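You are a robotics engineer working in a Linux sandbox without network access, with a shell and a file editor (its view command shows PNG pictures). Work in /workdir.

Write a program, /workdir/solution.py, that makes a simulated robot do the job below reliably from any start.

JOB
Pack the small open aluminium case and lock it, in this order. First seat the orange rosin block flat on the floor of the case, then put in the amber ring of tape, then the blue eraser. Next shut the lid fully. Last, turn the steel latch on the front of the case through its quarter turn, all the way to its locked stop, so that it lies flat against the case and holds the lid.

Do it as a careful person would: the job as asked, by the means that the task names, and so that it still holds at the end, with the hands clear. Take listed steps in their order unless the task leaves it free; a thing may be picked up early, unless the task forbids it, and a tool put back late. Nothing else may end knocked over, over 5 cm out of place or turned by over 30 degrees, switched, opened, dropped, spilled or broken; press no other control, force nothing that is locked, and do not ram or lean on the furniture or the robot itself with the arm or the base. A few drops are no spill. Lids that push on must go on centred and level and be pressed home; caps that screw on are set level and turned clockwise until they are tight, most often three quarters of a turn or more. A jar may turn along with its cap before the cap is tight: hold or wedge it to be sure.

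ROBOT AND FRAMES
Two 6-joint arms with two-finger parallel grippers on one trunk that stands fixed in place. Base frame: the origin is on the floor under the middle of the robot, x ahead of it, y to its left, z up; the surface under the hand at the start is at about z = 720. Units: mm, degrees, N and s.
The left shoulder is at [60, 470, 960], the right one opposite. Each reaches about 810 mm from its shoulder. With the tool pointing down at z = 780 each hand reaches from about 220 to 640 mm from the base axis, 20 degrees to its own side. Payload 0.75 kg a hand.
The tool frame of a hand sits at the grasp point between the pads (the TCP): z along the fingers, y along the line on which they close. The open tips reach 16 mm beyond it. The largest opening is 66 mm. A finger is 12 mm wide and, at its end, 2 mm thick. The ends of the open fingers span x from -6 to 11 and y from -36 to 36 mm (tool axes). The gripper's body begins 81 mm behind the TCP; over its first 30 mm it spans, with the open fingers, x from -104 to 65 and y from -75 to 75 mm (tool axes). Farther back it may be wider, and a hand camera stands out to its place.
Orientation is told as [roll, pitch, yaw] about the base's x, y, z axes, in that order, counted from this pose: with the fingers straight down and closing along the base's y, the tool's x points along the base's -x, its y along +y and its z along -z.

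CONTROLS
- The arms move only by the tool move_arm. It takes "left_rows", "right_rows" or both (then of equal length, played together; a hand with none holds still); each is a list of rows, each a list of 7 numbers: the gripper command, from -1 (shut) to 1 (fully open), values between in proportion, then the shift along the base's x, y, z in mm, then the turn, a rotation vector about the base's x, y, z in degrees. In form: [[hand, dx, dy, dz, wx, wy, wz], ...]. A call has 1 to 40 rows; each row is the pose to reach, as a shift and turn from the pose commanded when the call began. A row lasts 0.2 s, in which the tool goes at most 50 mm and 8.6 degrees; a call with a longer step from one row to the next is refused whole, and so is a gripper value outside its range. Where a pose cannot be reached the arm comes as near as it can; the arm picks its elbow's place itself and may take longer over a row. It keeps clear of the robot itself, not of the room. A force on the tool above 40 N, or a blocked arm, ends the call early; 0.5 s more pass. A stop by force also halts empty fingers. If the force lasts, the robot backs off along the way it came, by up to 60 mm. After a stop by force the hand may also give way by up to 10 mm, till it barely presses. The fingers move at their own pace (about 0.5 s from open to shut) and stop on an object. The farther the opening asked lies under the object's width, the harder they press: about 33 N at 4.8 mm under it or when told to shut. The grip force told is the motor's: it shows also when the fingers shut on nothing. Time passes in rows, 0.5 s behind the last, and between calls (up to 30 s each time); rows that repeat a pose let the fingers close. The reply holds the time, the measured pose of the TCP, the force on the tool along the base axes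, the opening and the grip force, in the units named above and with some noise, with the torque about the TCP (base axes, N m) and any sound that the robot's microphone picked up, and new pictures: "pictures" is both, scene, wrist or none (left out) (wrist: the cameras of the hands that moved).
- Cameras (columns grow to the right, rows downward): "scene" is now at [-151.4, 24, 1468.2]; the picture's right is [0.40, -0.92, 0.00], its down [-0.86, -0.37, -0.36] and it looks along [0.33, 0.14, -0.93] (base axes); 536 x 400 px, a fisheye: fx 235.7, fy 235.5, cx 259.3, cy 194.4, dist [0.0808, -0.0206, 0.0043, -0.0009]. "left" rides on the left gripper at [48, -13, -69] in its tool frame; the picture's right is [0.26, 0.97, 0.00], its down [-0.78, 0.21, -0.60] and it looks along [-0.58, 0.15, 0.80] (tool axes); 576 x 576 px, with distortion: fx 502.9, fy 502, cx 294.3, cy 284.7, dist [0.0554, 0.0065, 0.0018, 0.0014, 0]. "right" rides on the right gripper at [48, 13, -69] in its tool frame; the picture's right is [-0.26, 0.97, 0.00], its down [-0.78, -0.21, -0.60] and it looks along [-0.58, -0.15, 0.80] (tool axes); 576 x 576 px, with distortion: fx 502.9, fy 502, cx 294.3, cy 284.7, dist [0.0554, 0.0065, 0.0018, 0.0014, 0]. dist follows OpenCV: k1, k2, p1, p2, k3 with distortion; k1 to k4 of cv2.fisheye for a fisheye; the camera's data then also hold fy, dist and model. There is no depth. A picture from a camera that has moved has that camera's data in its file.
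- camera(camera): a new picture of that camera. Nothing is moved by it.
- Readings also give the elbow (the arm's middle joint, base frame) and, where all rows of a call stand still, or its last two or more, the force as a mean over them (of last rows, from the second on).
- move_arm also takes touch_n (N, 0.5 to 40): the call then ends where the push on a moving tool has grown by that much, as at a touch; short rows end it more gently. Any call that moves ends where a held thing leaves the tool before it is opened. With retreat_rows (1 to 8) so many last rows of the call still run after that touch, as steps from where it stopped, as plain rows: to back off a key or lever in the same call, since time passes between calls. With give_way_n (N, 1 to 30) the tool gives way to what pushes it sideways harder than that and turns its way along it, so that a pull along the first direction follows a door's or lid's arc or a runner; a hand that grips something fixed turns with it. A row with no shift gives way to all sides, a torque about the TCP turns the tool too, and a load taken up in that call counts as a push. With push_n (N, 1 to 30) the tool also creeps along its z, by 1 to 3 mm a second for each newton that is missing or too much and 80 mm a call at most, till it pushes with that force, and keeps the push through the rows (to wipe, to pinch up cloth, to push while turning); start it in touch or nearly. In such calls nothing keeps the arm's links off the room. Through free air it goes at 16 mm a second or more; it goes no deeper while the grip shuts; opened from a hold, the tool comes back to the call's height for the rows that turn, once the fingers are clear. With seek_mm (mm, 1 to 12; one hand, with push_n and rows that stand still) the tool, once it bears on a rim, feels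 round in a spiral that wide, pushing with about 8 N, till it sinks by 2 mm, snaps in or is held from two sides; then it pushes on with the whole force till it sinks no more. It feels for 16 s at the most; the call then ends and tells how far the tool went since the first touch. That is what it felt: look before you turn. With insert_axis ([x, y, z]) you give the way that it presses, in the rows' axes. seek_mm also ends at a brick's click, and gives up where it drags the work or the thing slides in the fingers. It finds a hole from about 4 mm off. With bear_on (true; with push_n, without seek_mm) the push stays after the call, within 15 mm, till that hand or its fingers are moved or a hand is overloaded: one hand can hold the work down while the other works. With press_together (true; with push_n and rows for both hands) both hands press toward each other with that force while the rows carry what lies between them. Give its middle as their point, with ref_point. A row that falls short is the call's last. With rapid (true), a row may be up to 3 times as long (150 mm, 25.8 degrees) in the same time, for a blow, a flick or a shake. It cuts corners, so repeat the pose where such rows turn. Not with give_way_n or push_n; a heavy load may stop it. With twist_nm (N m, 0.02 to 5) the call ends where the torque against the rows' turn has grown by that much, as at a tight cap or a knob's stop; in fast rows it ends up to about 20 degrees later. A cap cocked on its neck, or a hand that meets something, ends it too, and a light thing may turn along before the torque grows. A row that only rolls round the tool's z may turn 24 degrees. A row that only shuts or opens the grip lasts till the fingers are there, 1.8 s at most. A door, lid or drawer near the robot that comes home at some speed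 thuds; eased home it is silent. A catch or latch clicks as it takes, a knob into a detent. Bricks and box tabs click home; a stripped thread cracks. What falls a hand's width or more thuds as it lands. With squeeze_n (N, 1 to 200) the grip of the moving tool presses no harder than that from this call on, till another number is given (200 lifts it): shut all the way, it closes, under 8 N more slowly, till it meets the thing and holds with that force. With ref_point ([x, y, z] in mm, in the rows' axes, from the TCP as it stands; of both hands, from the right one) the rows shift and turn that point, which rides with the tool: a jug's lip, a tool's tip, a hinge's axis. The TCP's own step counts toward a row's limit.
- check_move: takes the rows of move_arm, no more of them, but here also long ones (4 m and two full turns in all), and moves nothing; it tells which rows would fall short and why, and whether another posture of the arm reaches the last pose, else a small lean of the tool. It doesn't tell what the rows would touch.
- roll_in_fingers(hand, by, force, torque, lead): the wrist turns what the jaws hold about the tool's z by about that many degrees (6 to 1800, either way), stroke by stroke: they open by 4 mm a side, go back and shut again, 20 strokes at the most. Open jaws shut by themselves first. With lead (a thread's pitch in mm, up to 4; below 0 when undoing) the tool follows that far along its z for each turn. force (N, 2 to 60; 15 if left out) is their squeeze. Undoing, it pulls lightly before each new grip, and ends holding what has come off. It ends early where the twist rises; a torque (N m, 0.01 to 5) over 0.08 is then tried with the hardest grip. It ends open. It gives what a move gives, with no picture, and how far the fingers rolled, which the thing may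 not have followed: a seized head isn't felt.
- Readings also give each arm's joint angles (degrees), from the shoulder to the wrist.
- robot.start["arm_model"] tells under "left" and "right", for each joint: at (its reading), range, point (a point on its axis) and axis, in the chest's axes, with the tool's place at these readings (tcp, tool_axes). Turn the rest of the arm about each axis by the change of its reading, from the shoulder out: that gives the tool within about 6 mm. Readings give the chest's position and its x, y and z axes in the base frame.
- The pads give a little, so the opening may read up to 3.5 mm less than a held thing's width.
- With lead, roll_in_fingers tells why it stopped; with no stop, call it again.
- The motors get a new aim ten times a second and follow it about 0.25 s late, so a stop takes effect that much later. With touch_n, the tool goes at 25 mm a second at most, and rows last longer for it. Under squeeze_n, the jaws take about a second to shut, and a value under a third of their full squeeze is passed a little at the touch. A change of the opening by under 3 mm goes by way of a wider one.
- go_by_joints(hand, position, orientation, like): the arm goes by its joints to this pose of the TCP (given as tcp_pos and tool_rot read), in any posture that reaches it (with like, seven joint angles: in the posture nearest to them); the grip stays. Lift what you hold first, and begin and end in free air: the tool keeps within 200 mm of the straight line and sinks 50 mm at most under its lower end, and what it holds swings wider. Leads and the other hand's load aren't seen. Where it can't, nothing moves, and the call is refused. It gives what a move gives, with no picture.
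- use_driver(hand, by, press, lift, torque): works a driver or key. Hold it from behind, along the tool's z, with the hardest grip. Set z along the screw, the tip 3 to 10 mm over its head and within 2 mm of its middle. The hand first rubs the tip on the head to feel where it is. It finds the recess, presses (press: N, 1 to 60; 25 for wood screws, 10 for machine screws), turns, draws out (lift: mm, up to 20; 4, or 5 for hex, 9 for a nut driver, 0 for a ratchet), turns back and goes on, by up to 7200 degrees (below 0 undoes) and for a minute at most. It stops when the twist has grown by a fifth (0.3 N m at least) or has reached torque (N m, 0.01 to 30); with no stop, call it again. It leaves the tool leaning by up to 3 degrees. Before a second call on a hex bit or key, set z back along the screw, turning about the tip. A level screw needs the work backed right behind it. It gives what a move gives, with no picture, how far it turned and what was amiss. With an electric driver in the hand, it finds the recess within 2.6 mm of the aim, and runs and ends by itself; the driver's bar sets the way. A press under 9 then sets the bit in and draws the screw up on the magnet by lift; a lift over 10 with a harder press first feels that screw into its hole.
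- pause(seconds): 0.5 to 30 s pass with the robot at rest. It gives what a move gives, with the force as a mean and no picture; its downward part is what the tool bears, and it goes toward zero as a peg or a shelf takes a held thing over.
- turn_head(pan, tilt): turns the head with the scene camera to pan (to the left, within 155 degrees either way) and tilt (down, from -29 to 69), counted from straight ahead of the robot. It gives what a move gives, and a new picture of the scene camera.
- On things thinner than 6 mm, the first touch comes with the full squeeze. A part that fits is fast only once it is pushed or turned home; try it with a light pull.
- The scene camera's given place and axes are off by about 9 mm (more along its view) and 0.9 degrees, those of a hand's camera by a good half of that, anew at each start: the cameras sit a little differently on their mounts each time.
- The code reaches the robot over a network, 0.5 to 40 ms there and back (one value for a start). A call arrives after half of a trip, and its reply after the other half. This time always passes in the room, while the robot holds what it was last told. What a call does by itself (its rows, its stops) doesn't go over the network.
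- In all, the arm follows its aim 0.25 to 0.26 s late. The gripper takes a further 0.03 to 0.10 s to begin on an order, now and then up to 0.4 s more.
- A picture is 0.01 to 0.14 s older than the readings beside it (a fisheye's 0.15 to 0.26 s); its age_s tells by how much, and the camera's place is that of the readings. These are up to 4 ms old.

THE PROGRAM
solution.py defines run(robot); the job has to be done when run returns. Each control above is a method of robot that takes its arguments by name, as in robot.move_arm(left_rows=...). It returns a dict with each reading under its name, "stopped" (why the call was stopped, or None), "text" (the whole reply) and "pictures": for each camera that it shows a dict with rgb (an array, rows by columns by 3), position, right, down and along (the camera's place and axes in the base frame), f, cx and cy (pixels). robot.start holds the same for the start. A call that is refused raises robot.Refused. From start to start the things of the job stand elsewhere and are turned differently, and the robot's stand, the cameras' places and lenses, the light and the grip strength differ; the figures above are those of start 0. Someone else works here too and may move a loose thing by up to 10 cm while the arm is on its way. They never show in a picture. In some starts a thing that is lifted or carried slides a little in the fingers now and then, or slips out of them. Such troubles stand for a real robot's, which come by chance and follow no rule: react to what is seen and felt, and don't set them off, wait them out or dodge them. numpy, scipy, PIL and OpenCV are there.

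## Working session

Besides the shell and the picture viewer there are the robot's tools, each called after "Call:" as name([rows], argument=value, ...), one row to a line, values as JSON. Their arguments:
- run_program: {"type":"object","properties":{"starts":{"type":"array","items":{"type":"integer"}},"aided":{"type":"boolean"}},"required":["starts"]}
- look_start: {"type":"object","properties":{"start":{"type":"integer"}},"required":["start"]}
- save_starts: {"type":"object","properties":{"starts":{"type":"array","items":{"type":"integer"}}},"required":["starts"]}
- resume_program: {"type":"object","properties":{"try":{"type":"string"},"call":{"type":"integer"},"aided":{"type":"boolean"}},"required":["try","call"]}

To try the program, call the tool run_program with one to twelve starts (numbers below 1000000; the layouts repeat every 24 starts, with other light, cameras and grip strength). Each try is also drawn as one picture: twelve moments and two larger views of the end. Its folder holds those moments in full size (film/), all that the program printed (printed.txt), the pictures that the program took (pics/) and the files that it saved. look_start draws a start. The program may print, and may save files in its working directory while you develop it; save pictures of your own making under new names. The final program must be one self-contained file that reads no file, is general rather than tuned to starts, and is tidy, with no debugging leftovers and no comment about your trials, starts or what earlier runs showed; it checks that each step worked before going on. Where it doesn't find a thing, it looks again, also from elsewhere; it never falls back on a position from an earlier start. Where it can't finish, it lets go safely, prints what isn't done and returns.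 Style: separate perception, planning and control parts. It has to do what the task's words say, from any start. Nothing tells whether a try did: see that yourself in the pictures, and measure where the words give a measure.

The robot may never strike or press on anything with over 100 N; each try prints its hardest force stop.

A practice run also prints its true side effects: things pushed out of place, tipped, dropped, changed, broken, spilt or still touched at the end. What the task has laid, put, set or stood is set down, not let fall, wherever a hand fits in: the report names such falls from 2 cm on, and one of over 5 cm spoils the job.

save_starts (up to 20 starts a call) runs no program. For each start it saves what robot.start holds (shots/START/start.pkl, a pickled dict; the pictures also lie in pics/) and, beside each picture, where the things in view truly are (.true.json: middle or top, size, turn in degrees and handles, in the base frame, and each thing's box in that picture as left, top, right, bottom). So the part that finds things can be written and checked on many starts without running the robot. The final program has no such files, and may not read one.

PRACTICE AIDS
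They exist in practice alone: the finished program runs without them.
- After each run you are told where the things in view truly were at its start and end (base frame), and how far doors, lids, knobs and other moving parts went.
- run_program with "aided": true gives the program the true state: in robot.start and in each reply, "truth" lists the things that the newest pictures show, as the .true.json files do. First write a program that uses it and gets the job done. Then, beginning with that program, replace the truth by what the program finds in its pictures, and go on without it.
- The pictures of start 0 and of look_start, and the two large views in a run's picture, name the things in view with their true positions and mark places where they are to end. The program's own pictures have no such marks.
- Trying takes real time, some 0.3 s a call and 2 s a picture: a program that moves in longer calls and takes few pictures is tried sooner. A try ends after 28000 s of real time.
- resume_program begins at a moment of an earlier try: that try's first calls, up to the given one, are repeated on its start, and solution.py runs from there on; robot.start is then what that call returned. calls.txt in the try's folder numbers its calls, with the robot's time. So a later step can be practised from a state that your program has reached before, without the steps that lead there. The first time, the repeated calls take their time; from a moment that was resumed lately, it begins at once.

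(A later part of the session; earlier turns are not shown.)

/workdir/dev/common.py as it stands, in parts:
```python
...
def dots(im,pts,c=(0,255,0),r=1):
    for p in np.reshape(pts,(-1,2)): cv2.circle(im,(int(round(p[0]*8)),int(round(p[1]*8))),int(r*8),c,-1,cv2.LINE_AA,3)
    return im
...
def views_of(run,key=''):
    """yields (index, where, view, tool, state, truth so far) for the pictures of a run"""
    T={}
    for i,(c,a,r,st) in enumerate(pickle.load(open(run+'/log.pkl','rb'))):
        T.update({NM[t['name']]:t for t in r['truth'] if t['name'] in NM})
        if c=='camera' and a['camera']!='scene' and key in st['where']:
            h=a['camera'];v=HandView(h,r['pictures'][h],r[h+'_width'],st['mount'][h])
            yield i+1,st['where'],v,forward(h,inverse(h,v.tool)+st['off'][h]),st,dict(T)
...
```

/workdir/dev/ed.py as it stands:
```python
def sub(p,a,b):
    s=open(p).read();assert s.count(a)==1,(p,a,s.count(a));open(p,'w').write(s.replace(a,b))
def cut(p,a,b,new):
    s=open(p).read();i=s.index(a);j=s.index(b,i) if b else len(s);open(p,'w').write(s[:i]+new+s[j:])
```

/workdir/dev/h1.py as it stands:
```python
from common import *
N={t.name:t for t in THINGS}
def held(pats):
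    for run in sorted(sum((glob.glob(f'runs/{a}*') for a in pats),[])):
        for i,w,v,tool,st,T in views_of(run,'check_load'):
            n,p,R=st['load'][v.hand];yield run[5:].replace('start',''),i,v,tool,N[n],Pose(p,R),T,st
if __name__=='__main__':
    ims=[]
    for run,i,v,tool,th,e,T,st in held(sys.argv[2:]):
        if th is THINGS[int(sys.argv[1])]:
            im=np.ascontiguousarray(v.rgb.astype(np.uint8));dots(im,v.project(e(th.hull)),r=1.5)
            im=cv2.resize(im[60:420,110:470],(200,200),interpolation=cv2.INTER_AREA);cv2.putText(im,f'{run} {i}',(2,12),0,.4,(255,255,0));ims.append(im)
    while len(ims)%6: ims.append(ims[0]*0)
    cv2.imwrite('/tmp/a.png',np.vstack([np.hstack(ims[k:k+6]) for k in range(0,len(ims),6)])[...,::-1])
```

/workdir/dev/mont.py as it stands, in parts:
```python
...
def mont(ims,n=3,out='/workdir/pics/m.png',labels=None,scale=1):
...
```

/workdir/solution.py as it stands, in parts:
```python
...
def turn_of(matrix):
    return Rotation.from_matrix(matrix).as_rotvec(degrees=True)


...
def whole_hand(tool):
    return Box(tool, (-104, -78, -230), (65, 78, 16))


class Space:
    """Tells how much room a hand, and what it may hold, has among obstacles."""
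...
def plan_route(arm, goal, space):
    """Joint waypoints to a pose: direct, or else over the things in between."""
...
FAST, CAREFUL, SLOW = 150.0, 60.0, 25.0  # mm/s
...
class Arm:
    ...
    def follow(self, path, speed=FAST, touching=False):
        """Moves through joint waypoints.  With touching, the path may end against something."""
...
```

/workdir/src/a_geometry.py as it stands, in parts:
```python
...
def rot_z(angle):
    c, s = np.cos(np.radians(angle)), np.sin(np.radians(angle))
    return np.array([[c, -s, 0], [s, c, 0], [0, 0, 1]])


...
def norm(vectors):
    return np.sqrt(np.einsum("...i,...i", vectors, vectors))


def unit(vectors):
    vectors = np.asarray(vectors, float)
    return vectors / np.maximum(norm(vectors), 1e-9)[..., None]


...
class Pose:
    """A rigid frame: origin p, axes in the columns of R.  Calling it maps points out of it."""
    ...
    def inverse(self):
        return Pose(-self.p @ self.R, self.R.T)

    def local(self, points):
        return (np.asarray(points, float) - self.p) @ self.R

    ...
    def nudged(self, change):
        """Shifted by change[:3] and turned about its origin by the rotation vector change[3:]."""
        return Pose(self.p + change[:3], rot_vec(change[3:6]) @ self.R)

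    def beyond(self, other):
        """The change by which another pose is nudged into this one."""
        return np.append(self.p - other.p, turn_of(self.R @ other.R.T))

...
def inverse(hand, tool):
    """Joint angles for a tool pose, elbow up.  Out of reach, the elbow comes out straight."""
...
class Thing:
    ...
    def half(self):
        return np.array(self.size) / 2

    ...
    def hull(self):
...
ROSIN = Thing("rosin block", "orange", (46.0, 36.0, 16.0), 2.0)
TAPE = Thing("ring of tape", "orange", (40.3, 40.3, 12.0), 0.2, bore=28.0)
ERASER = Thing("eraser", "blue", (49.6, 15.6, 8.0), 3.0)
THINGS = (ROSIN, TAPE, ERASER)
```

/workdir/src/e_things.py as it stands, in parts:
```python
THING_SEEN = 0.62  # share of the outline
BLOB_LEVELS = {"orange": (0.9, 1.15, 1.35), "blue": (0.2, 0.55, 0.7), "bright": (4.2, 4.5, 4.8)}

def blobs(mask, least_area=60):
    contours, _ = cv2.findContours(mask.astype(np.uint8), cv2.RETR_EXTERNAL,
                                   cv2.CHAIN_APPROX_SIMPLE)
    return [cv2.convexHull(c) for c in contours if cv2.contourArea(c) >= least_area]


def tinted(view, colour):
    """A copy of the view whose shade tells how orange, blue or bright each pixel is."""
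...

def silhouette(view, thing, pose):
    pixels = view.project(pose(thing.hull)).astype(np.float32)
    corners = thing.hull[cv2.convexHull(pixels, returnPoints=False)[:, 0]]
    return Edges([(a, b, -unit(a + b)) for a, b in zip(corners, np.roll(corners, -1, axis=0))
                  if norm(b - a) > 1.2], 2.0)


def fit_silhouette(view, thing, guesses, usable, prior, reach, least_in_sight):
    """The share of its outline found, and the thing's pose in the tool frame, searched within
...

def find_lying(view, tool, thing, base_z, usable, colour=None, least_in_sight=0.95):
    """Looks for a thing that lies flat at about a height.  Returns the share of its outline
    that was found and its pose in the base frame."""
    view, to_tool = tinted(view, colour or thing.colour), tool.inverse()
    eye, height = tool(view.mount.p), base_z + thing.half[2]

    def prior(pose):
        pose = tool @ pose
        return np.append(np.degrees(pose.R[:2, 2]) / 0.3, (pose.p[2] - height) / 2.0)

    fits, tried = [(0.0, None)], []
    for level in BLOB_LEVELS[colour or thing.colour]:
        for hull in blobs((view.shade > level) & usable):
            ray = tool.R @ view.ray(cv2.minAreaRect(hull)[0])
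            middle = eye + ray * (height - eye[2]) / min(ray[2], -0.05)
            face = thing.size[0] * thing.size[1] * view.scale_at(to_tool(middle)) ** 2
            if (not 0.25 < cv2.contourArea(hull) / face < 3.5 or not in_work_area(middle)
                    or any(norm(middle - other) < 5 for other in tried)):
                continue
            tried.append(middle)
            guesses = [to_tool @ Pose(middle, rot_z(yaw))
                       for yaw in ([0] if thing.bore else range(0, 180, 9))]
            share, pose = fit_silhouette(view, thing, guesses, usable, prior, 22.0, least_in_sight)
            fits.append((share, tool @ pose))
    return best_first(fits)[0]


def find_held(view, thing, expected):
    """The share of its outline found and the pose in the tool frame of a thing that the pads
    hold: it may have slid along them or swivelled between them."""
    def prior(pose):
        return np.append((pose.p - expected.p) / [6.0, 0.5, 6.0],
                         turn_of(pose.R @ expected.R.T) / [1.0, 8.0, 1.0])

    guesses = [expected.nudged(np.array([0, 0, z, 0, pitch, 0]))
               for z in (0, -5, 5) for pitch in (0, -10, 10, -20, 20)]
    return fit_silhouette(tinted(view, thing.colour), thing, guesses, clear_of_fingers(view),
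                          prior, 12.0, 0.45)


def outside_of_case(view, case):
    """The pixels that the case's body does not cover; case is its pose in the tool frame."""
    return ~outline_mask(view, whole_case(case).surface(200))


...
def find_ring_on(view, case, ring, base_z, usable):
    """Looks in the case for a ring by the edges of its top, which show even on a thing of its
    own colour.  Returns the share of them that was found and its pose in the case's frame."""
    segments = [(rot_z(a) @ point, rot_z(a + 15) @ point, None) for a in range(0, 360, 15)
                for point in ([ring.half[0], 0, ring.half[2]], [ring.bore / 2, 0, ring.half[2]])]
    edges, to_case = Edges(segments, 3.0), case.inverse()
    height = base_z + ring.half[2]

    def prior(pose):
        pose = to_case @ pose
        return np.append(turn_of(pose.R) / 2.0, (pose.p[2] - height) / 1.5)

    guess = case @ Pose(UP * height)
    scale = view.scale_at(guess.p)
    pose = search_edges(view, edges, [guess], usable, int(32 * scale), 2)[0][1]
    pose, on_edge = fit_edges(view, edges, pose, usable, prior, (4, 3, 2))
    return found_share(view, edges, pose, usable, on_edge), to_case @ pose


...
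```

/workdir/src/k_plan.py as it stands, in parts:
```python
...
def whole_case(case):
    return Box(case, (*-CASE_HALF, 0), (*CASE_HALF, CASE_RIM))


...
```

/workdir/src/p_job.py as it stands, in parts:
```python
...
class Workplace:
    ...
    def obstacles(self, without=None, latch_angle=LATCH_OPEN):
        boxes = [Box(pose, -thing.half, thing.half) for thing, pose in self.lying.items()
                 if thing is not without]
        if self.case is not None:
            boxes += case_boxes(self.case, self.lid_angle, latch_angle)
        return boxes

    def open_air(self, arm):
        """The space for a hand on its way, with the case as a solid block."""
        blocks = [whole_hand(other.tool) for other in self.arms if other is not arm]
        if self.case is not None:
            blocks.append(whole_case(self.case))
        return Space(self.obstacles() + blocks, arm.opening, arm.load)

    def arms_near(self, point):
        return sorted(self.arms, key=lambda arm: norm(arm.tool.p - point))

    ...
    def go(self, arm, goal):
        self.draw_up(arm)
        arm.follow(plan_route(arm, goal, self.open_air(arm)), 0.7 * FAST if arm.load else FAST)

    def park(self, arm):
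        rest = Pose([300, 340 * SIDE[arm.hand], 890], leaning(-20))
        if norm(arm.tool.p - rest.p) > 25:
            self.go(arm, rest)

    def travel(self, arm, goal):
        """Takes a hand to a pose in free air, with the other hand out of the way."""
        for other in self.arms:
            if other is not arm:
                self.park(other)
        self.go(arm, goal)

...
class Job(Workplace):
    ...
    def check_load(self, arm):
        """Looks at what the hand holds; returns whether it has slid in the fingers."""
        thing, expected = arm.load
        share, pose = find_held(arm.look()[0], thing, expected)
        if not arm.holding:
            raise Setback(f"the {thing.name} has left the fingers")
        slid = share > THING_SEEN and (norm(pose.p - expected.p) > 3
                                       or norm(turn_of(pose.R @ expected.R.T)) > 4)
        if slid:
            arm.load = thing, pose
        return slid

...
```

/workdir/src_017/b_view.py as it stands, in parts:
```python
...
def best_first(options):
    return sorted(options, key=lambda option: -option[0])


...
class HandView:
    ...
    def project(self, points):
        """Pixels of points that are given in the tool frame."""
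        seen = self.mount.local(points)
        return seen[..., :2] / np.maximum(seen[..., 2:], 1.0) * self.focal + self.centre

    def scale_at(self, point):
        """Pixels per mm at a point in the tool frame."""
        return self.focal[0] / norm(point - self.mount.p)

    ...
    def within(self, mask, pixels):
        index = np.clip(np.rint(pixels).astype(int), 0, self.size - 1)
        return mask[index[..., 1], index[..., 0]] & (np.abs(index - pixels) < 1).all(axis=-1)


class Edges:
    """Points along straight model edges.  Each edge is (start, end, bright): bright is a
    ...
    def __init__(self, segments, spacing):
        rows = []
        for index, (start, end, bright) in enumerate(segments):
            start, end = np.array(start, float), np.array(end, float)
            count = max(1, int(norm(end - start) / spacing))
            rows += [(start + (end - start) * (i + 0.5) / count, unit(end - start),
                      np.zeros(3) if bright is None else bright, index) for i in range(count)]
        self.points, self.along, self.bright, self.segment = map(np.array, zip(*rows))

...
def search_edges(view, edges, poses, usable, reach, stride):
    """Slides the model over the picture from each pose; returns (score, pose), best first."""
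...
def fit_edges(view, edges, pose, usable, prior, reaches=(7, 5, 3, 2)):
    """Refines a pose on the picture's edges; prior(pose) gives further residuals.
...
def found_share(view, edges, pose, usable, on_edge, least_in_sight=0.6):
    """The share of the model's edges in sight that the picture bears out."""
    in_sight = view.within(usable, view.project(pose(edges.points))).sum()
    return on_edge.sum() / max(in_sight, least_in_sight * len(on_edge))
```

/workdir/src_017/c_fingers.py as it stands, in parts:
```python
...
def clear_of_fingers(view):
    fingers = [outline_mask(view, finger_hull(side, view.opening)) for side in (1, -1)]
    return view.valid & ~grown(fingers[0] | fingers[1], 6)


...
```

View /tmp/a.png

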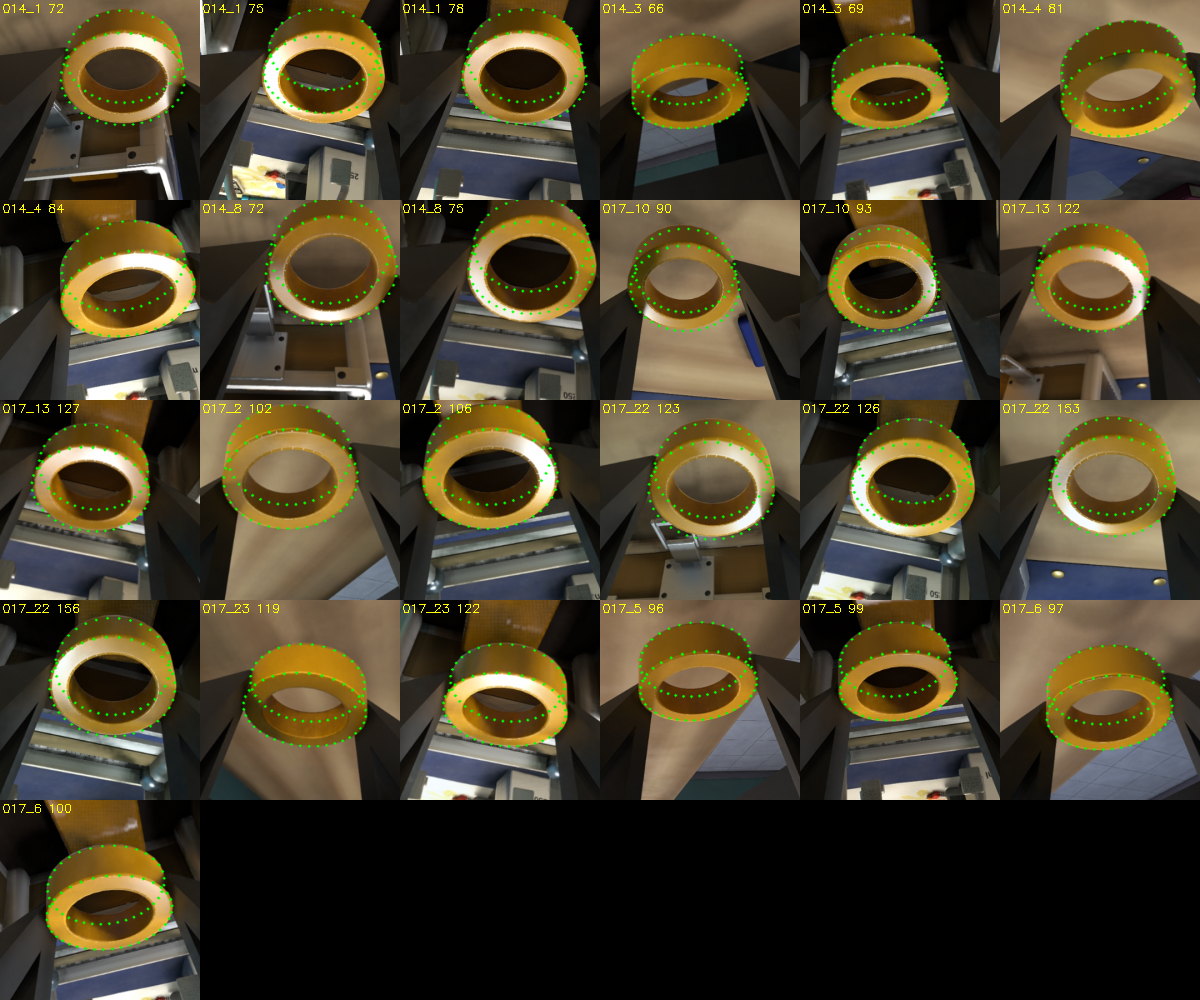

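```bash
cd /workdir && cat > /tmp/e5.py <<'EOF'
exec(open('dev/ed.py').read())
p='src/e_things.py'
cut(p,'def silhouette(','def find_lying','''def ring_top(ring):
    return [(rot_z(a) @ point, rot_z(a + 12) @ point, None) for a in range(0, 360, 12)
            for point in ([ring.half[0], 0, ring.half[2]], [ring.bore / 2, 0, ring.half[2]])]


def outline(view, thing, pose):
    """A block's silhouette, tinted on the inside, or a ring's silhouette and top edges."""
    pixels = view.project(pose(thing.hull)).astype(np.float32)
    corners = thing.hull[cv2.convexHull(pixels, returnPoints=False)[:, 0]]
    sides = [(a, b) for a, b in zip(corners, np.roll(corners, -1, axis=0)) if norm(b - a) > 1.2]
    if thing.bore:
        return Edges([(a, b, None) for a, b in sides if min(a[2], b[2]) < 0] + ring_top(thing), 2.0)
    return Edges([(a, b, -unit(a + b)) for a, b in sides], 2.0)


def fit_outline(view, thing, guesses, usable, prior, reach, least_in_sight):
    """The share of its outline found, and the thing's pose in the tool frame, searched within
    reach (mm) of the guesses."""
    scale = view.scale_at(guesses[0].p)
    stride = max(2, int((0.8 if thing.bore else 1.2) * scale))
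    pose = best_first(search_edges(view, outline(view, thing, guess), [guess], usable,
                                   int(reach * scale), stride)[0] for guess in guesses)[0][1]
    for snap in (2.5, 1.8, 1.3, 1.0) if thing.bore else (4.0, 2.5, 1.5, 1.0):
        edges = outline(view, thing, pose)
        pose, on_edge = fit_edges(view, edges, pose, usable, prior, [max(2.0, snap * scale)])
    return found_share(view, edges, pose, usable, on_edge, least_in_sight), pose


''')
sub(p,'view, to_tool = tinted(view, colour or thing.colour), tool.inverse()','tints, to_tool = tinted(view, colour or thing.colour), tool.inverse()')
sub(p,'blobs((view.shade > level) & usable)','blobs((tints.shade > level) & usable)')
sub(p,'''            share, pose = fit_silhouette(view, thing, guesses, usable, prior, 22.0, least_in_sight)
''','''            share, pose = fit_outline(view if thing.bore else tints, thing, guesses, usable, prior,
                                      22.0, least_in_sight)
''')
sub(p,'''    return fit_silhouette(tinted(view, thing.colour), thing, guesses, clear_of_fingers(view),
                          prior, 12.0, 0.45)''','''    return fit_outline(view if thing.bore else tinted(view, thing.colour), thing, guesses,
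                       clear_of_fingers(view), prior, 12.0, 0.45)''')
cut(p,'    segments = [(rot_z(a) @ point, rot_z(a + 15)','    height = base_z + ring','    edges, to_case = Edges(ring_top(ring), 3.0), case.inverse()\n')
EOF
python3 /tmp/e5.py; cat > dev/h2.py <<'EOF'
from h1 import *
rng=np.random.default_rng(0);R={t:[] for t in THINGS}
for run,i,v,tool,th,e,T,st in held(sys.argv[1:]):
    s,p=find_held(v,th,e);d=p.beyond(e)[[0,2,4]]
    e2=e.nudged(rng.uniform(-1,1,6)*[8,0,8,0,20,0]);s2,p2=find_held(v,th,e2);d2=p2.beyond(p)[[0,2,4]]
    R[th].append([s,*d,s2,*d2])
    if s<.7 or np.abs(d).max()>3 or np.abs(d2).max()>3: print(run,i,th.name[:4],'%.2f'%s,d.round(1),'%.2f'%s2,d2.round(1))
for t in R: a=np.array(R[t]);print(t.name,len(a),a.mean(0),a.std(0),a[:,0].min())
EOF
time python3 dev/h2.py 014 017
```

```text
014_1 75 ring 0.84 [ 0.4 -4.3 -8.7] 0.86 [ 0.  -0.1  0.1]
014_3 47 rosi 0.91 [ 1.2 -0.6 -0.5] 0.58 [-5.   3.3  8.9]
014_3 91 eras 0.94 [ 2.  -4.1  1.2] 0.60 [0.7 1.5 3.8]
014_4 81 ring 0.85 [ 0.6 -1.2  0.9] 0.53 [-4.2 -5.3 31.8]
014_4 84 ring 0.90 [ 1.  -2.2  1.3] 0.61 [-0.4  4.1  4.8]
014_8 75 ring 0.89 [ 0.7 -4.  -7.9] 0.89 [ 0.  -0.1  0.1]
014_8 99 eras 0.93 [ 0.5 -4.   3.6] 0.95 [ 0.  -0.2  0. ]
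017_10 112 eras 0.97 [-0.1 -1.7 -0.1] 0.21 [ 7.  -2.7  5.5]
017_10 115 eras 0.84 [ 1.3 -3.5  1.7] 0.91 [-0.5  0.4 -1.3]
017_13 52 rosi 0.84 [-4.5  1.6 -0.7] 0.82 [-0.1  0.2 -0.4]
017_13 55 rosi 0.91 [ 2.3  2.6 11. ] 0.92 [ 0. -0.  0.]
017_2 49 rosi 0.75 [ 0.   1.7 -5.6] 0.77 [-0. -0. -0.]
017_2 129 eras 0.89 [ 1.3 -3.7  2.8] 0.92 [ 0.  -0.   0.3]
017_22 126 ring 0.83 [ 1.  -5.2 -8.7] 0.83 [-0.   0.1 -0.1]
017_22 185 eras 0.63 [ 0.9 -3.1  3.8] 0.68 [0.3 0.1 0.9]
017_5 42 rosi 0.98 [ 0.5 -0.6  0.3] 0.78 [-0.5  2.9 -8.1]
017_5 45 rosi 0.90 [ 0.9 -0.8  0.4] 0.84 [ 0.  -0.6 -4.4]
017_5 124 eras 0.93 [ 1.3 -3.9  2.2] 0.58 [2.  1.8 8.9]
017_6 119 eras 0.98 [ 0.8 -0.7 -0.6] 0.59 [ 2.7  4.  12.4]
017_6 124 eras 0.92 [ 2.1 -2.9  0.5] 0.59 [1.8 2.1 7.6]
rosin block 23 [ 0.89  0.3  -0.23 -0.17  0.86 -0.25  0.3  -0.27] [0.06 1.22 1.13 2.77 0.09 1.03 0.91 2.71] 0.7488114812189307
ring of tape 25 [ 0.86  0.69 -1.05  0.04  0.83 -0.18 -0.06  1.48] [0.05 0.5  1.55 3.18 0.09 0.82 1.34 6.27] 0.7293478264560431
eraser 22 [ 0.93  0.61 -1.85  0.78  0.84  0.62  0.34  1.72] [0.08 0.78 1.38 1.31 0.2  1.59 1.2  3.52] 0.6288932143138797
real	0m26.759s
user	0m26.229s
sys	0m1.693s
```

```bash
cd /workdir && cat > dev/h3.py <<'EOF'
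from h1 import *
want=sys.argv[1:];ims=[]
for run,i,v,tool,th,e,T,st in held({w.split(':')[0].replace('_','_start') for w in want}):
    if f'{run}:{i}' in want:
        s,p=find_held(v,th,e);im=np.ascontiguousarray(v.rgb.astype(np.uint8));dots(im,v.project(p(outline(v,th,p).points)),r=1.5)
        im=np.ascontiguousarray(im[40:400,110:490]);cv2.putText(im,f'{run} {i} w{v.opening} {p.beyond(e)[[0,2,4]].round(1)}',(2,12),0,.45,(255,255,0));ims.append(im)
mont(ims,3 if len(ims)!=4 else 2,'/tmp/a.png')
EOF
python3 dev/h3.py 014_1:72 014_1:75 017_22:123 017_22:126 017_13:52 017_13:55
```

```text
(no output)
```

View /tmp/a.png

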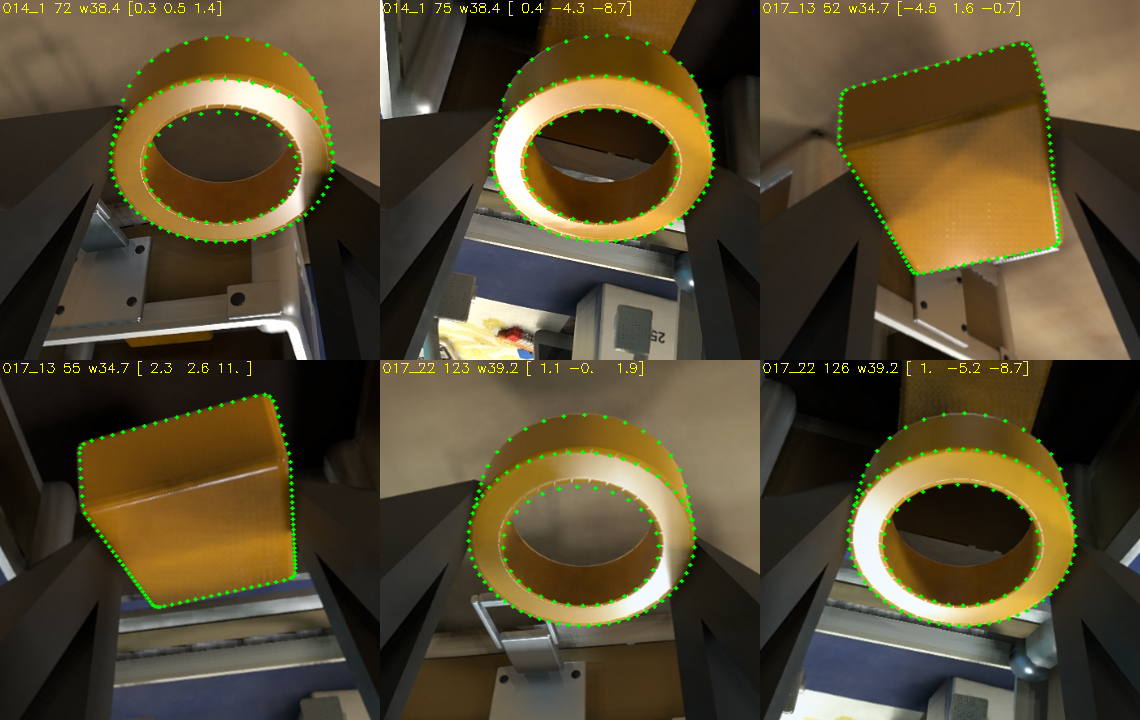

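```bash
cd /workdir && cat > /tmp/e6.py <<'EOF'
exec(open('dev/ed.py').read())
p='src/e_things.py'
cut(p,'    guesses = [expected.nudged(np.array([0, 0, z, 0, pitch, 0]))','def outside_of_case','''    shown, usable = view if thing.bore else tinted(view, thing.colour), clear_of_fingers(view)
    fits = []
    for pitches in ((0,), (10, 20, 30), (-10, -20, -30)):
        guesses = [expected.nudged(np.array([0, 0, z, 0, pitch, 0]))
                   for z in (0, -4, 4, -9, 9) for pitch in pitches]
        share, pose = fit_outline(shown, thing, guesses, usable, prior, 12.0, 0.45)
        fits.append((share - 0.02 * norm(prior(pose)), pose))
    return best_first(fits)[0]


''')
sub('src/a_geometry.py','bore=28.0','bore=28.8')
EOF
python3 /tmp/e6.py; time python3 dev/h2.py 014 017
cat > dev/h4.py <<'EOF'
from common import *
R={t:[] for t in THINGS};Z={t:[] for t in THINGS}
for run in sorted(sum((glob.glob(f'runs/{a}*') for a in sys.argv[1:]),[])):
    for i,w,v,tool,st,T in views_of(run):
        if not('survey' in w or 'aim' in w): continue
        case=Pose(*st['case']);us=clear_of_fingers(v)&outside_of_case(v,tool.inverse()@case)
        for th,n in((TAPE,'tape'),):
            if th.name in st['packed']: continue
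            s,p=find_lying(v,tool,th,720,us)
            t=T.get(n);vis=t and v.within(us,v.project(tool.local(th.hull+t['centre']))).mean()
            d=None if p is None or t is None else p.p-t['centre']
            if (vis or 0)>.9 and s>THING_SEEN: R[th].append([s,*d])
            if (vis or 0)>.8 and s<.72 or s>.5 and (d is None or norm(d)>9): print(run[5:],i,w,'%.2f'%s,'vis %.2f'%(vis or 0),d)
a=np.array(R[TAPE]);print(len(a),a.mean(0),a.std(0))
EOF
python3 dev/h4.py 014 017
```

```text
014_1 75 ring 0.84 [ 0.  -3.4 -8.4] 0.83 [ 0.  -0.1  0.1]
014_3 91 eras 0.88 [ 2.  -4.   1.2] 0.88 [ 0. -0.  0.]
014_4 84 ring 0.89 [ 0.8 -1.9  1.6] 0.43 [  1.1   2.7 -24.9]
014_8 75 ring 0.82 [ 0.3 -3.1 -7.4] 0.78 [ 0.1 -0.1  0.2]
014_8 99 eras 0.91 [ 0.5 -4.   3.6] 0.92 [ 0.  -0.2  0. ]
017_10 115 eras 0.91 [ 1.  -3.5  0.7] 0.87 [-0.2  0.4 -0.3]
017_13 52 rosi 0.82 [-4.5  1.6 -0.8] 0.77 [-0.1  0.2 -0.4]
017_13 55 rosi 0.87 [ 2.3  2.6 11. ] 0.88 [ 0.  -0.1  0. ]
017_2 49 rosi 0.70 [ 0.   1.7 -5.6] 0.71 [-0. -0. -0.]
017_2 129 eras 0.89 [ 1.3 -3.7  2.8] 0.85 [ 0.  -0.   0.3]
017_22 126 ring 0.80 [ 0.8 -4.9 -8.1] 0.77 [-0.2  0.4 -0.2]
017_22 185 eras 0.94 [ 0.5 -3.5  2.4] 0.93 [ 0.1 -0.2  0.1]
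017_5 96 ring 0.89 [ 0.3 -1.2  1.2] 0.56 [-0.1  3.5  4. ]
017_5 124 eras 0.91 [ 1.3 -4.   2.1] 0.91 [ 0.3 -0.6  0.5]
rosin block 23 [ 0.87  0.3  -0.23 -0.15  0.85 -0.    0.01 -0.04] [0.07 1.22 1.13 2.77 0.07 0.03 0.09 0.23] 0.7005906745537707
ring of tape 25 [ 0.85  0.59 -0.8   0.27  0.8   0.04  0.25 -0.81] [0.03 0.5  1.44 3.09 0.1  0.23 0.85 4.97] 0.7831264072503012
eraser 22 [ 0.94  0.58 -1.86  0.66  0.92  0.01 -0.03  0.04] [0.03 0.77 1.4  1.16 0.03 0.11 0.23 0.24] 0.8837016999458345
014_start3 27 survey 0.71 vis 1.00 [ 5.64 -1.95 -0.21]
014_start8 33 survey 0.63 vis 0.81 [ 5.28 -1.56 -0.09]
63 [ 0.82  0.93 -0.5  -0.38] [0.06 3.83 2.06 0.33]
real	1m8.565s
user	1m6.561s
sys	0m4.154s
```

```bash
cd /workdir && cat > /tmp/e7.py <<'EOF'
exec(open('dev/ed.py').read())
p='src/p_job.py'
sub(p,'''        slid = share > THING_SEEN and (norm(pose.p - expected.p) > 3
                                       or norm(turn_of(pose.R @ expected.R.T)) > 4)
''','''        slid = share > THING_SEEN and norm(pose.beyond(expected) / HELD_PRECISION) > 1
''')
sub('src/e_things.py','BLOB_LEVELS = {','HELD_PRECISION = np.array([3.3, 3.3, 6.3, 7.0, 6.5, 7.0])  # of find_held, as shift and turn\nBLOB_LEVELS = {')
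EOF
python3 /tmp/e7.py; cat src/*.py dev/dbg1.py > solution.py; python3 - <<'EOF'
import ast,builtins,sys,symtable
s=open('/workdir/solution.py').read()
t=symtable.symtable(s,'s','exec');G={x.get_name() for x in t.get_symbols() if x.is_assigned() or x.is_imported()}|set(dir(builtins))
def w(t):
    for x in t.get_symbols():
        if x.is_global() and x.get_name() not in G: print('undefined',t.get_name(),x.get_name())
    for c in t.get_children(): w(c)
w(t)
EOF
grep -n "obstacles(" src/p_job.py; cat > dev/lint.py <<'EOF'
import builtins,symtable,glob,re
s=''.join(open(f).read() for f in sorted(glob.glob('/workdir/src/*.py')))
t=symtable.symtable(s,'s','exec');D={x.get_name() for x in t.get_symbols() if x.is_assigned() or x.is_imported()};G=D|set(dir(builtins))
def w(t):
    for x in t.get_symbols():
        if x.is_global() and x.get_name() not in G: print('undefined',t.get_name(),x.get_name())
        if t.get_type()=='function' and x.is_local() and not x.is_referenced() and x.get_name() not in('_','self','.0') and not any(x.get_name() in c.get_identifiers() for c in t.get_children()): print('unused local',t.get_name(),x.get_name())
    for c in t.get_children(): w(c)
w(t)
for n in D|set(re.findall(r'def (\w+)',s))|set(re.findall(r'self\.(\w+)',s)):
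    if len(re.findall(r'\b%s\b'%n,s))<2: print('unused',n)
for i,l in enumerate(s.split('\n')):
    if len(l)>100: print('long',i+1,l[:60])
EOF
python3 dev/lint.py
```

```text
29:    def obstacles(self, without=None, latch_angle=LATCH_OPEN):
41:        return Space(self.obstacles() + blocks, arm.opening, arm.load)
62:            rise = plan_rise(arm.tool, Space(self.obstacles(), FULL_OPENING))
85:        return plan_view(arm, target, attitudes, Space(self.obstacles() + unknown, FULL_OPENING))
239:        room = Space(self.obstacles(without=thing), pick.opening).along(pick.above, pick.grasp)
246:            pose, obstacles = self.lying[thing], self.obstacles(without=thing)
343:                goal = plan_resting(arm, thing, in_hand, self.obstacles())
416:            tools = plan_latch(arm, self.case, self.obstacles(latch_angle=None))
unused local surface spacing
unused local finger_hull side
unused local finger_hull opening
unused local hull corner
unused local __init__ index
unused local __init__ bright
unused local mirrored flip
unused local placed frame
unused local around pose
unused local around turns
unused local spot_case centre
unused local spot_case to_tool
unused local blobs least_area
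unused local ring_top ring
unused local find_held pitches
unused local misses offsets
unused local misses case
unused local residuals offsets
unused local plan_route lifted
unused local ways_to_take back
unused local plan_lid_press R
unused local plan_latch R
unused local subdivided hand
unused local subdivided a
unused local subdivided b
unused local obstacles without
unused __matmul__
unused __call__
unused segment
```

```bash
cd /workdir && cat > /tmp/e8.py <<'EOF'
exec(open('dev/ed.py').read())
p='src/p_job.py'
cut(p,'    def open_air(','    def arms_near','''    def open_air(self, arm, *blocks):
        """The space for a hand on its way, with the case as a solid block."""
        if self.case is not None:
            blocks += (whole_case(self.case),)
        return Space([*self.obstacles(), *blocks], arm.opening, arm.load)

    def other(self, arm):
        return next(each for each in self.arms if each is not arm)

''')
sub(p,'''        arm.follow(plan_route(arm, goal, self.open_air(arm)), 0.7 * FAST if arm.load else FAST)
''','''        route = plan_route(arm, goal, self.open_air(arm, whole_hand(self.other(arm).tool)))
        arm.follow(route, 0.7 * FAST if arm.load else FAST)
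''')
sub(p,'''        for other in self.arms:
            if other is not arm:
                self.park(other)
''','''        self.park(self.other(arm))
''')
p='src/b_view.py'
sub(p,'for index, (start, end, bright) in enumerate(segments):','for start, end, bright in segments:')
sub(p,'else bright, index) for i','else bright) for i')
sub(p,'self.bright, self.segment =','self.bright =')
EOF
python3 /tmp/e8.py; sed -i '/unused local/d' dev/lint.py; python3 dev/lint.py; cat src/*.py dev/dbg1.py > solution.py
```

```text
unused __call__
unused __matmul__
```

Call:
run_program(starts=[13,22,17], aided=true)

```text
start 13: the program ran to its end; ended at 333 s after 144 calls; force stops 0; side effects: none; picture: runs/018_start13/film.png
truly, at the start (base frame, mm): rosin block middle [388.0, -53.0, 728.0], turned 174.0 degrees; amber tape roll middle [332.0, 82.0, 726.0], turned -9.0 degrees; blue eraser middle [389.0, 172.0, 724.0], turned -129.0 degrees; parts case lid middle [537.0, 0.0, 805.0], turned to 100.0 degrees (shut 0.0, open 100.0); aluminium parts case middle [470.0, 0.0, 745.0], turned -90.0 degrees; navy curtain middle [574.0, -482.0, 1033.0], its own corners [[554.0, -649.0, 153.0], [583.0, -308.0, 154.0], [587.0, -305.0, 1910.0], [569.0, -650.0, 1910.0]], 2% lying open; alcohol bottle cap middle [719.0, -152.0, 822.0], turned 72.0 degrees; toothpick pot cap middle [709.0, -226.0, 784.0], turned 90.0 degrees; toothpick middle [700.0, -229.0, 753.0], turned 90.0 degrees; toothpick middle [704.0, -222.0, 753.0], turned 90.0 degrees; toothpick middle [705.0, -215.0, 753.0], turned 90.0 degrees; glass screen guard middle [602.0, 171.0, 720.0], turned 142.0 degrees; toothpick pot middle [709.0, -226.0, 752.0], turned 90.0 degrees; toothpick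 middle [714.0, -236.0, 753.0], turned 90.0 degrees; toothpick middle [718.0, -219.0, 753.0], turned 90.0 degrees; alcohol bottle middle [719.0, -152.0, 766.0], turned 72.0 degrees
truly, at the end (base frame, mm): parts case lid middle [473.0, -3.0, 792.0], turned to -0.0 degrees (shut 0.0, open 100.0); parts case latch middle [431.0, -1.0, 756.0], turned to 0.1 degrees (shut 0.0, open 80.0); steel parts dish middle [540.0, 455.0, 728.0], turned 90.0 degrees; repair book cover middle [595.0, 338.0, 734.0], turned to -0.0 degrees (shut 0.0, open 180.0); repair book middle [595.0, 338.0, 727.0], turned 86.0 degrees; navy curtain middle [574.0, -482.0, 1033.0], its own corners [[554.0, -649.0, 153.0], [583.0, -308.0, 154.0], [587.0, -305.0, 1910.0], [569.0, -650.0, 1910.0]], 2% lying open; heating mat plug middle [490.0, 640.0, 753.0], turned 90.0 degrees; glass screen guard middle [602.0, 171.0, 720.0], turned 142.0 degrees; parts case handle middle [458.0, -2.0, 806.0], turned to -0.0 degrees (shut 0.0, open 178.0); aluminium parts case middle [474.0, -3.0, 745.0], turned -92.0 degrees; toothpick middle [700.0, -229.0, 753.0], turned 90.0 degrees; toothpick pot cap middle [709.0, -226.0, 784.0], turned 90.0 degrees; white wiping rag middle [693.0, 213.0, 724.0], its own corners [[693.0, 114.0, 721.0], [629.0, 206.0, 721.0], [696.0, 307.0, 721.0], [631.0, 221.0, 723.0]], 58% lying open; toothpick middle [706.0, -230.0, 753.0], turned 90.0 degrees; toothpick middle [704.0, -222.0, 753.0], turned 90.0 degrees; desk lamp cord middle [711.0, 427.0, 731.0]
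truly, parts that move: parts case lid turns from 0 (shut) to 100 (open) degrees: 100 at the start, -0 to 100 on the way, -0 at the end; repair book cover turns from 0 (shut) to 180 (open) degrees: -0 at the start, -0 to -0 on the way, -0 at the end; parts case latch turns from 0 (shut) to 80 (open) degrees: 80 at the start, 0.1 to 80 on the way, 0.1 at the end; parts case handle turns from 0 (shut) to 178 (open) degrees: 0 at the start, 0 to 0.1 on the way, -0 at the end; nipper handle turns from 0 (shut) to 28 (open) degrees: -0 at the start, -0 to -0 on the way, -0 at the end; lamp swivel turns from -70 (shut) to 70 (open) degrees: -0 at the start, -0 to -0 on the way, -0 at the end
the rosin block is no longer where it was; trying again
The case is packed, shut and locked.

start 22: the program ran to its end; ended at 310 s after 136 calls; force stops 0; side effects: none; picture: runs/018_start22/film.png
truly, at the start (base frame, mm): rosin block middle [375.0, -198.0, 728.0], turned -32.0 degrees; parts case top [420.0, 50.0, 723.0], turned -90.0 degrees; amber tape roll middle [319.0, 72.0, 726.0], turned 155.0 degrees; parts case lid middle [487.0, 50.0, 805.0], turned to 100.0 degrees (shut 0.0, open 100.0); aluminium parts case middle [420.0, 50.0, 745.0], turned -90.0 degrees; navy curtain middle [524.0, -432.0, 1033.0], its own corners [[504.0, -599.0, 153.0], [533.0, -258.0, 154.0], [537.0, -255.0, 1910.0], [519.0, -600.0, 1910.0]], 2% lying open; glass screen guard middle [552.0, 221.0, 720.0], turned 142.0 degrees; sealed cleaner tin middle [629.0, 123.0, 788.0], turned 83.0 degrees; lamp lower arm middle [739.0, 258.0, 942.0], turned to -0.0 degrees (shut -15.0, open 35.0); alcohol bottle cap middle [669.0, -102.0, 822.0], turned 72.0 degrees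; repair book cover middle [545.0, 388.0, 734.0], turned to -0.0 degrees (shut 0.0, open 180.0); phone display middle [677.0, 117.0, 792.0], turned 173.0 degrees; repair book middle [545.0, 388.0, 727.0], turned 86.0 degrees; toothpick pot cap middle [659.0, -176.0, 784.0], turned 90.0 degrees; toothpick middle [650.0, -179.0, 753.0], turned 90.0 degrees; white wiping rag middle [643.0, 263.0, 724.0], its own corners [[643.0, 164.0, 721.0], [579.0, 256.0, 721.0], [646.0, 357.0, 721.0], [581.0, 271.0, 723.0]], 58% lying open
truly, at the end (base frame, mm): parts case lid middle [427.0, 45.0, 792.0], turned to -0.0 degrees (shut 0.0, open 100.0); parts case latch middle [384.0, 47.0, 756.0], turned to 0.1 degrees (shut 0.0, open 80.0); navy curtain middle [524.0, -432.0, 1033.0], its own corners [[504.0, -599.0, 153.0], [533.0, -258.0, 154.0], [537.0, -255.0, 1910.0], [519.0, -600.0, 1910.0]], 2% lying open; repair book cover middle [545.0, 388.0, 734.0], turned to -0.0 degrees (shut 0.0, open 180.0); repair book middle [545.0, 388.0, 727.0], turned 86.0 degrees; steel parts dish middle [490.0, 505.0, 728.0], turned 90.0 degrees; glass screen guard middle [552.0, 221.0, 720.0], turned 142.0 degrees; parts case handle middle [411.0, 46.0, 806.0], turned to -0.0 degrees (shut 0.0, open 178.0); aluminium parts case middle [427.0, 45.0, 745.0], turned -93.0 degrees; white wiping rag middle [643.0, 263.0, 724.0], its own corners [[643.0, 164.0, 721.0], [579.0, 256.0, 721.0], [646.0, 357.0, 721.0], [581.0, 271.0, 723.0]], 58% lying open; heating mat plug middle [440.0, 690.0, 753.0], turned 90.0 degrees; toothpick pot cap middle [659.0, -176.0, 784.0], turned 90.0 degrees; sealed cleaner tin middle [629.0, 123.0, 788.0], turned 83.0 degrees; desk lamp cord middle [661.0, 477.0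, 731.0]; lamp swivel middle [718.0, 288.0, 767.0], turned to -0.0 degrees (shut -70.0, open 70.0); alcohol bottle cap middle [669.0, -102.0, 822.0], turned 72.0 degrees
truly, parts that move: parts case lid turns from 0 (shut) to 100 (open) degrees: 100 at the start, -0 to 100 on the way, -0 at the end; lamp lower arm turns from -15 (shut) to 35 (open) degrees: -0 at the start, -0 to -0 on the way, -0 at the end; repair book cover turns from 0 (shut) to 180 (open) degrees: -0 at the start, -0 to -0 on the way, -0 at the end; parts case latch turns from 0 (shut) to 80 (open) degrees: 80 at the start, 0.1 to 80 on the way, 0.1 at the end; parts case handle turns from 0 (shut) to 178 (open) degrees: 0 at the start, 0 to 0.1 on the way, -0 at the end; nipper handle turns from 0 (shut) to 28 (open) degrees: -0 at the start, -0 to -0 on the way, -0 at the end; lamp swivel turns from -70 (shut) to 70 (open) degrees: -0 at the start, -0 to -0 on the way, -0 at the end
the ring of tape is no longer where it was; trying again
The case is packed, shut and locked.

start 17: the program ran to its end; ended at 291 s after 125 calls; force stops 0; side effects: none; picture: runs/018_start17/film.png
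truly, at the start (base frame, mm): rosin block middle [416.0, -220.0, 728.0], turned -106.0 degrees; parts case top [520.0, 0.0, 723.0], turned -90.0 degrees; amber tape roll middle [289.0, -25.0, 726.0], turned -25.0 degrees; blue eraser middle [483.0, 234.0, 724.0], turned -131.0 degrees; parts case lid middle [587.0, 0.0, 805.0], turned to 100.0 degrees (shut 0.0, open 100.0); parts case latch middle [465.0, 0.0, 743.0], turned to 80.0 degrees (shut 0.0, open 80.0); aluminium parts case middle [520.0, 0.0, 745.0], turned -90.0 degrees; parts case handle middle [604.0, 0.0, 817.0], turned to 0.0 degrees (shut 0.0, open 178.0); glass screen guard middle [652.0, 171.0, 720.0], turned 142.0 degrees
truly, at the end (base frame, mm): parts case lid middle [524.0, -4.0, 792.0], turned to -0.0 degrees (shut 0.0, open 100.0); parts case latch middle [482.0, -2.0, 756.0], turned to 0.1 degrees (shut 0.0, open 80.0); repair book cover middle [645.0, 338.0, 734.0], turned to -0.0 degrees (shut 0.0, open 180.0); navy curtain middle [624.0, -482.0, 1033.0], its own corners [[604.0, -649.0, 153.0], [633.0, -308.0, 154.0], [637.0, -305.0, 1910.0], [619.0, -650.0, 1910.0]], 2% lying open; repair book middle [645.0, 338.0, 727.0], turned 86.0 degrees; heating mat plug middle [540.0, 640.0, 753.0], turned 90.0 degrees; parts case handle middle [509.0, -3.0, 806.0], turned to -0.0 degrees (shut 0.0, open 178.0); glass screen guard middle [652.0, 171.0, 720.0], turned 142.0 degrees; aluminium parts case middle [524.0, -4.0, 745.0], turned -92.0 degrees
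truly, parts that move: parts case lid turns from 0 (shut) to 100 (open) degrees: 100 at the start, -0 to 100 on the way, -0 at the end; parts case latch turns from 0 (shut) to 80 (open) degrees: 80 at the start, 0.1 to 80 on the way, 0.1 at the end; parts case handle turns from 0 (shut) to 178 (open) degrees: 0 at the start, 0 to 0.1 on the way, -0 at the end; repair book cover turns from 0 (shut) to 180 (open) degrees: -0 at the start, -0 to -0 on the way, -0 at the end; nipper handle turns from 0 (shut) to 28 (open) degrees: -0 at the start, -0 to -0 on the way, -0 at the end; lamp lower arm turns from -15 (shut) to 35 (open) degrees: -0 at the start, -0 to -0 on the way, -0 at the end; lamp swivel turns from -70 (shut) to 70 (open) degrees: -0 at the start, -0 to -0 on the way, -0 at the end
the eraser is no longer where it was; trying again
The case is packed, shut and locked.
```

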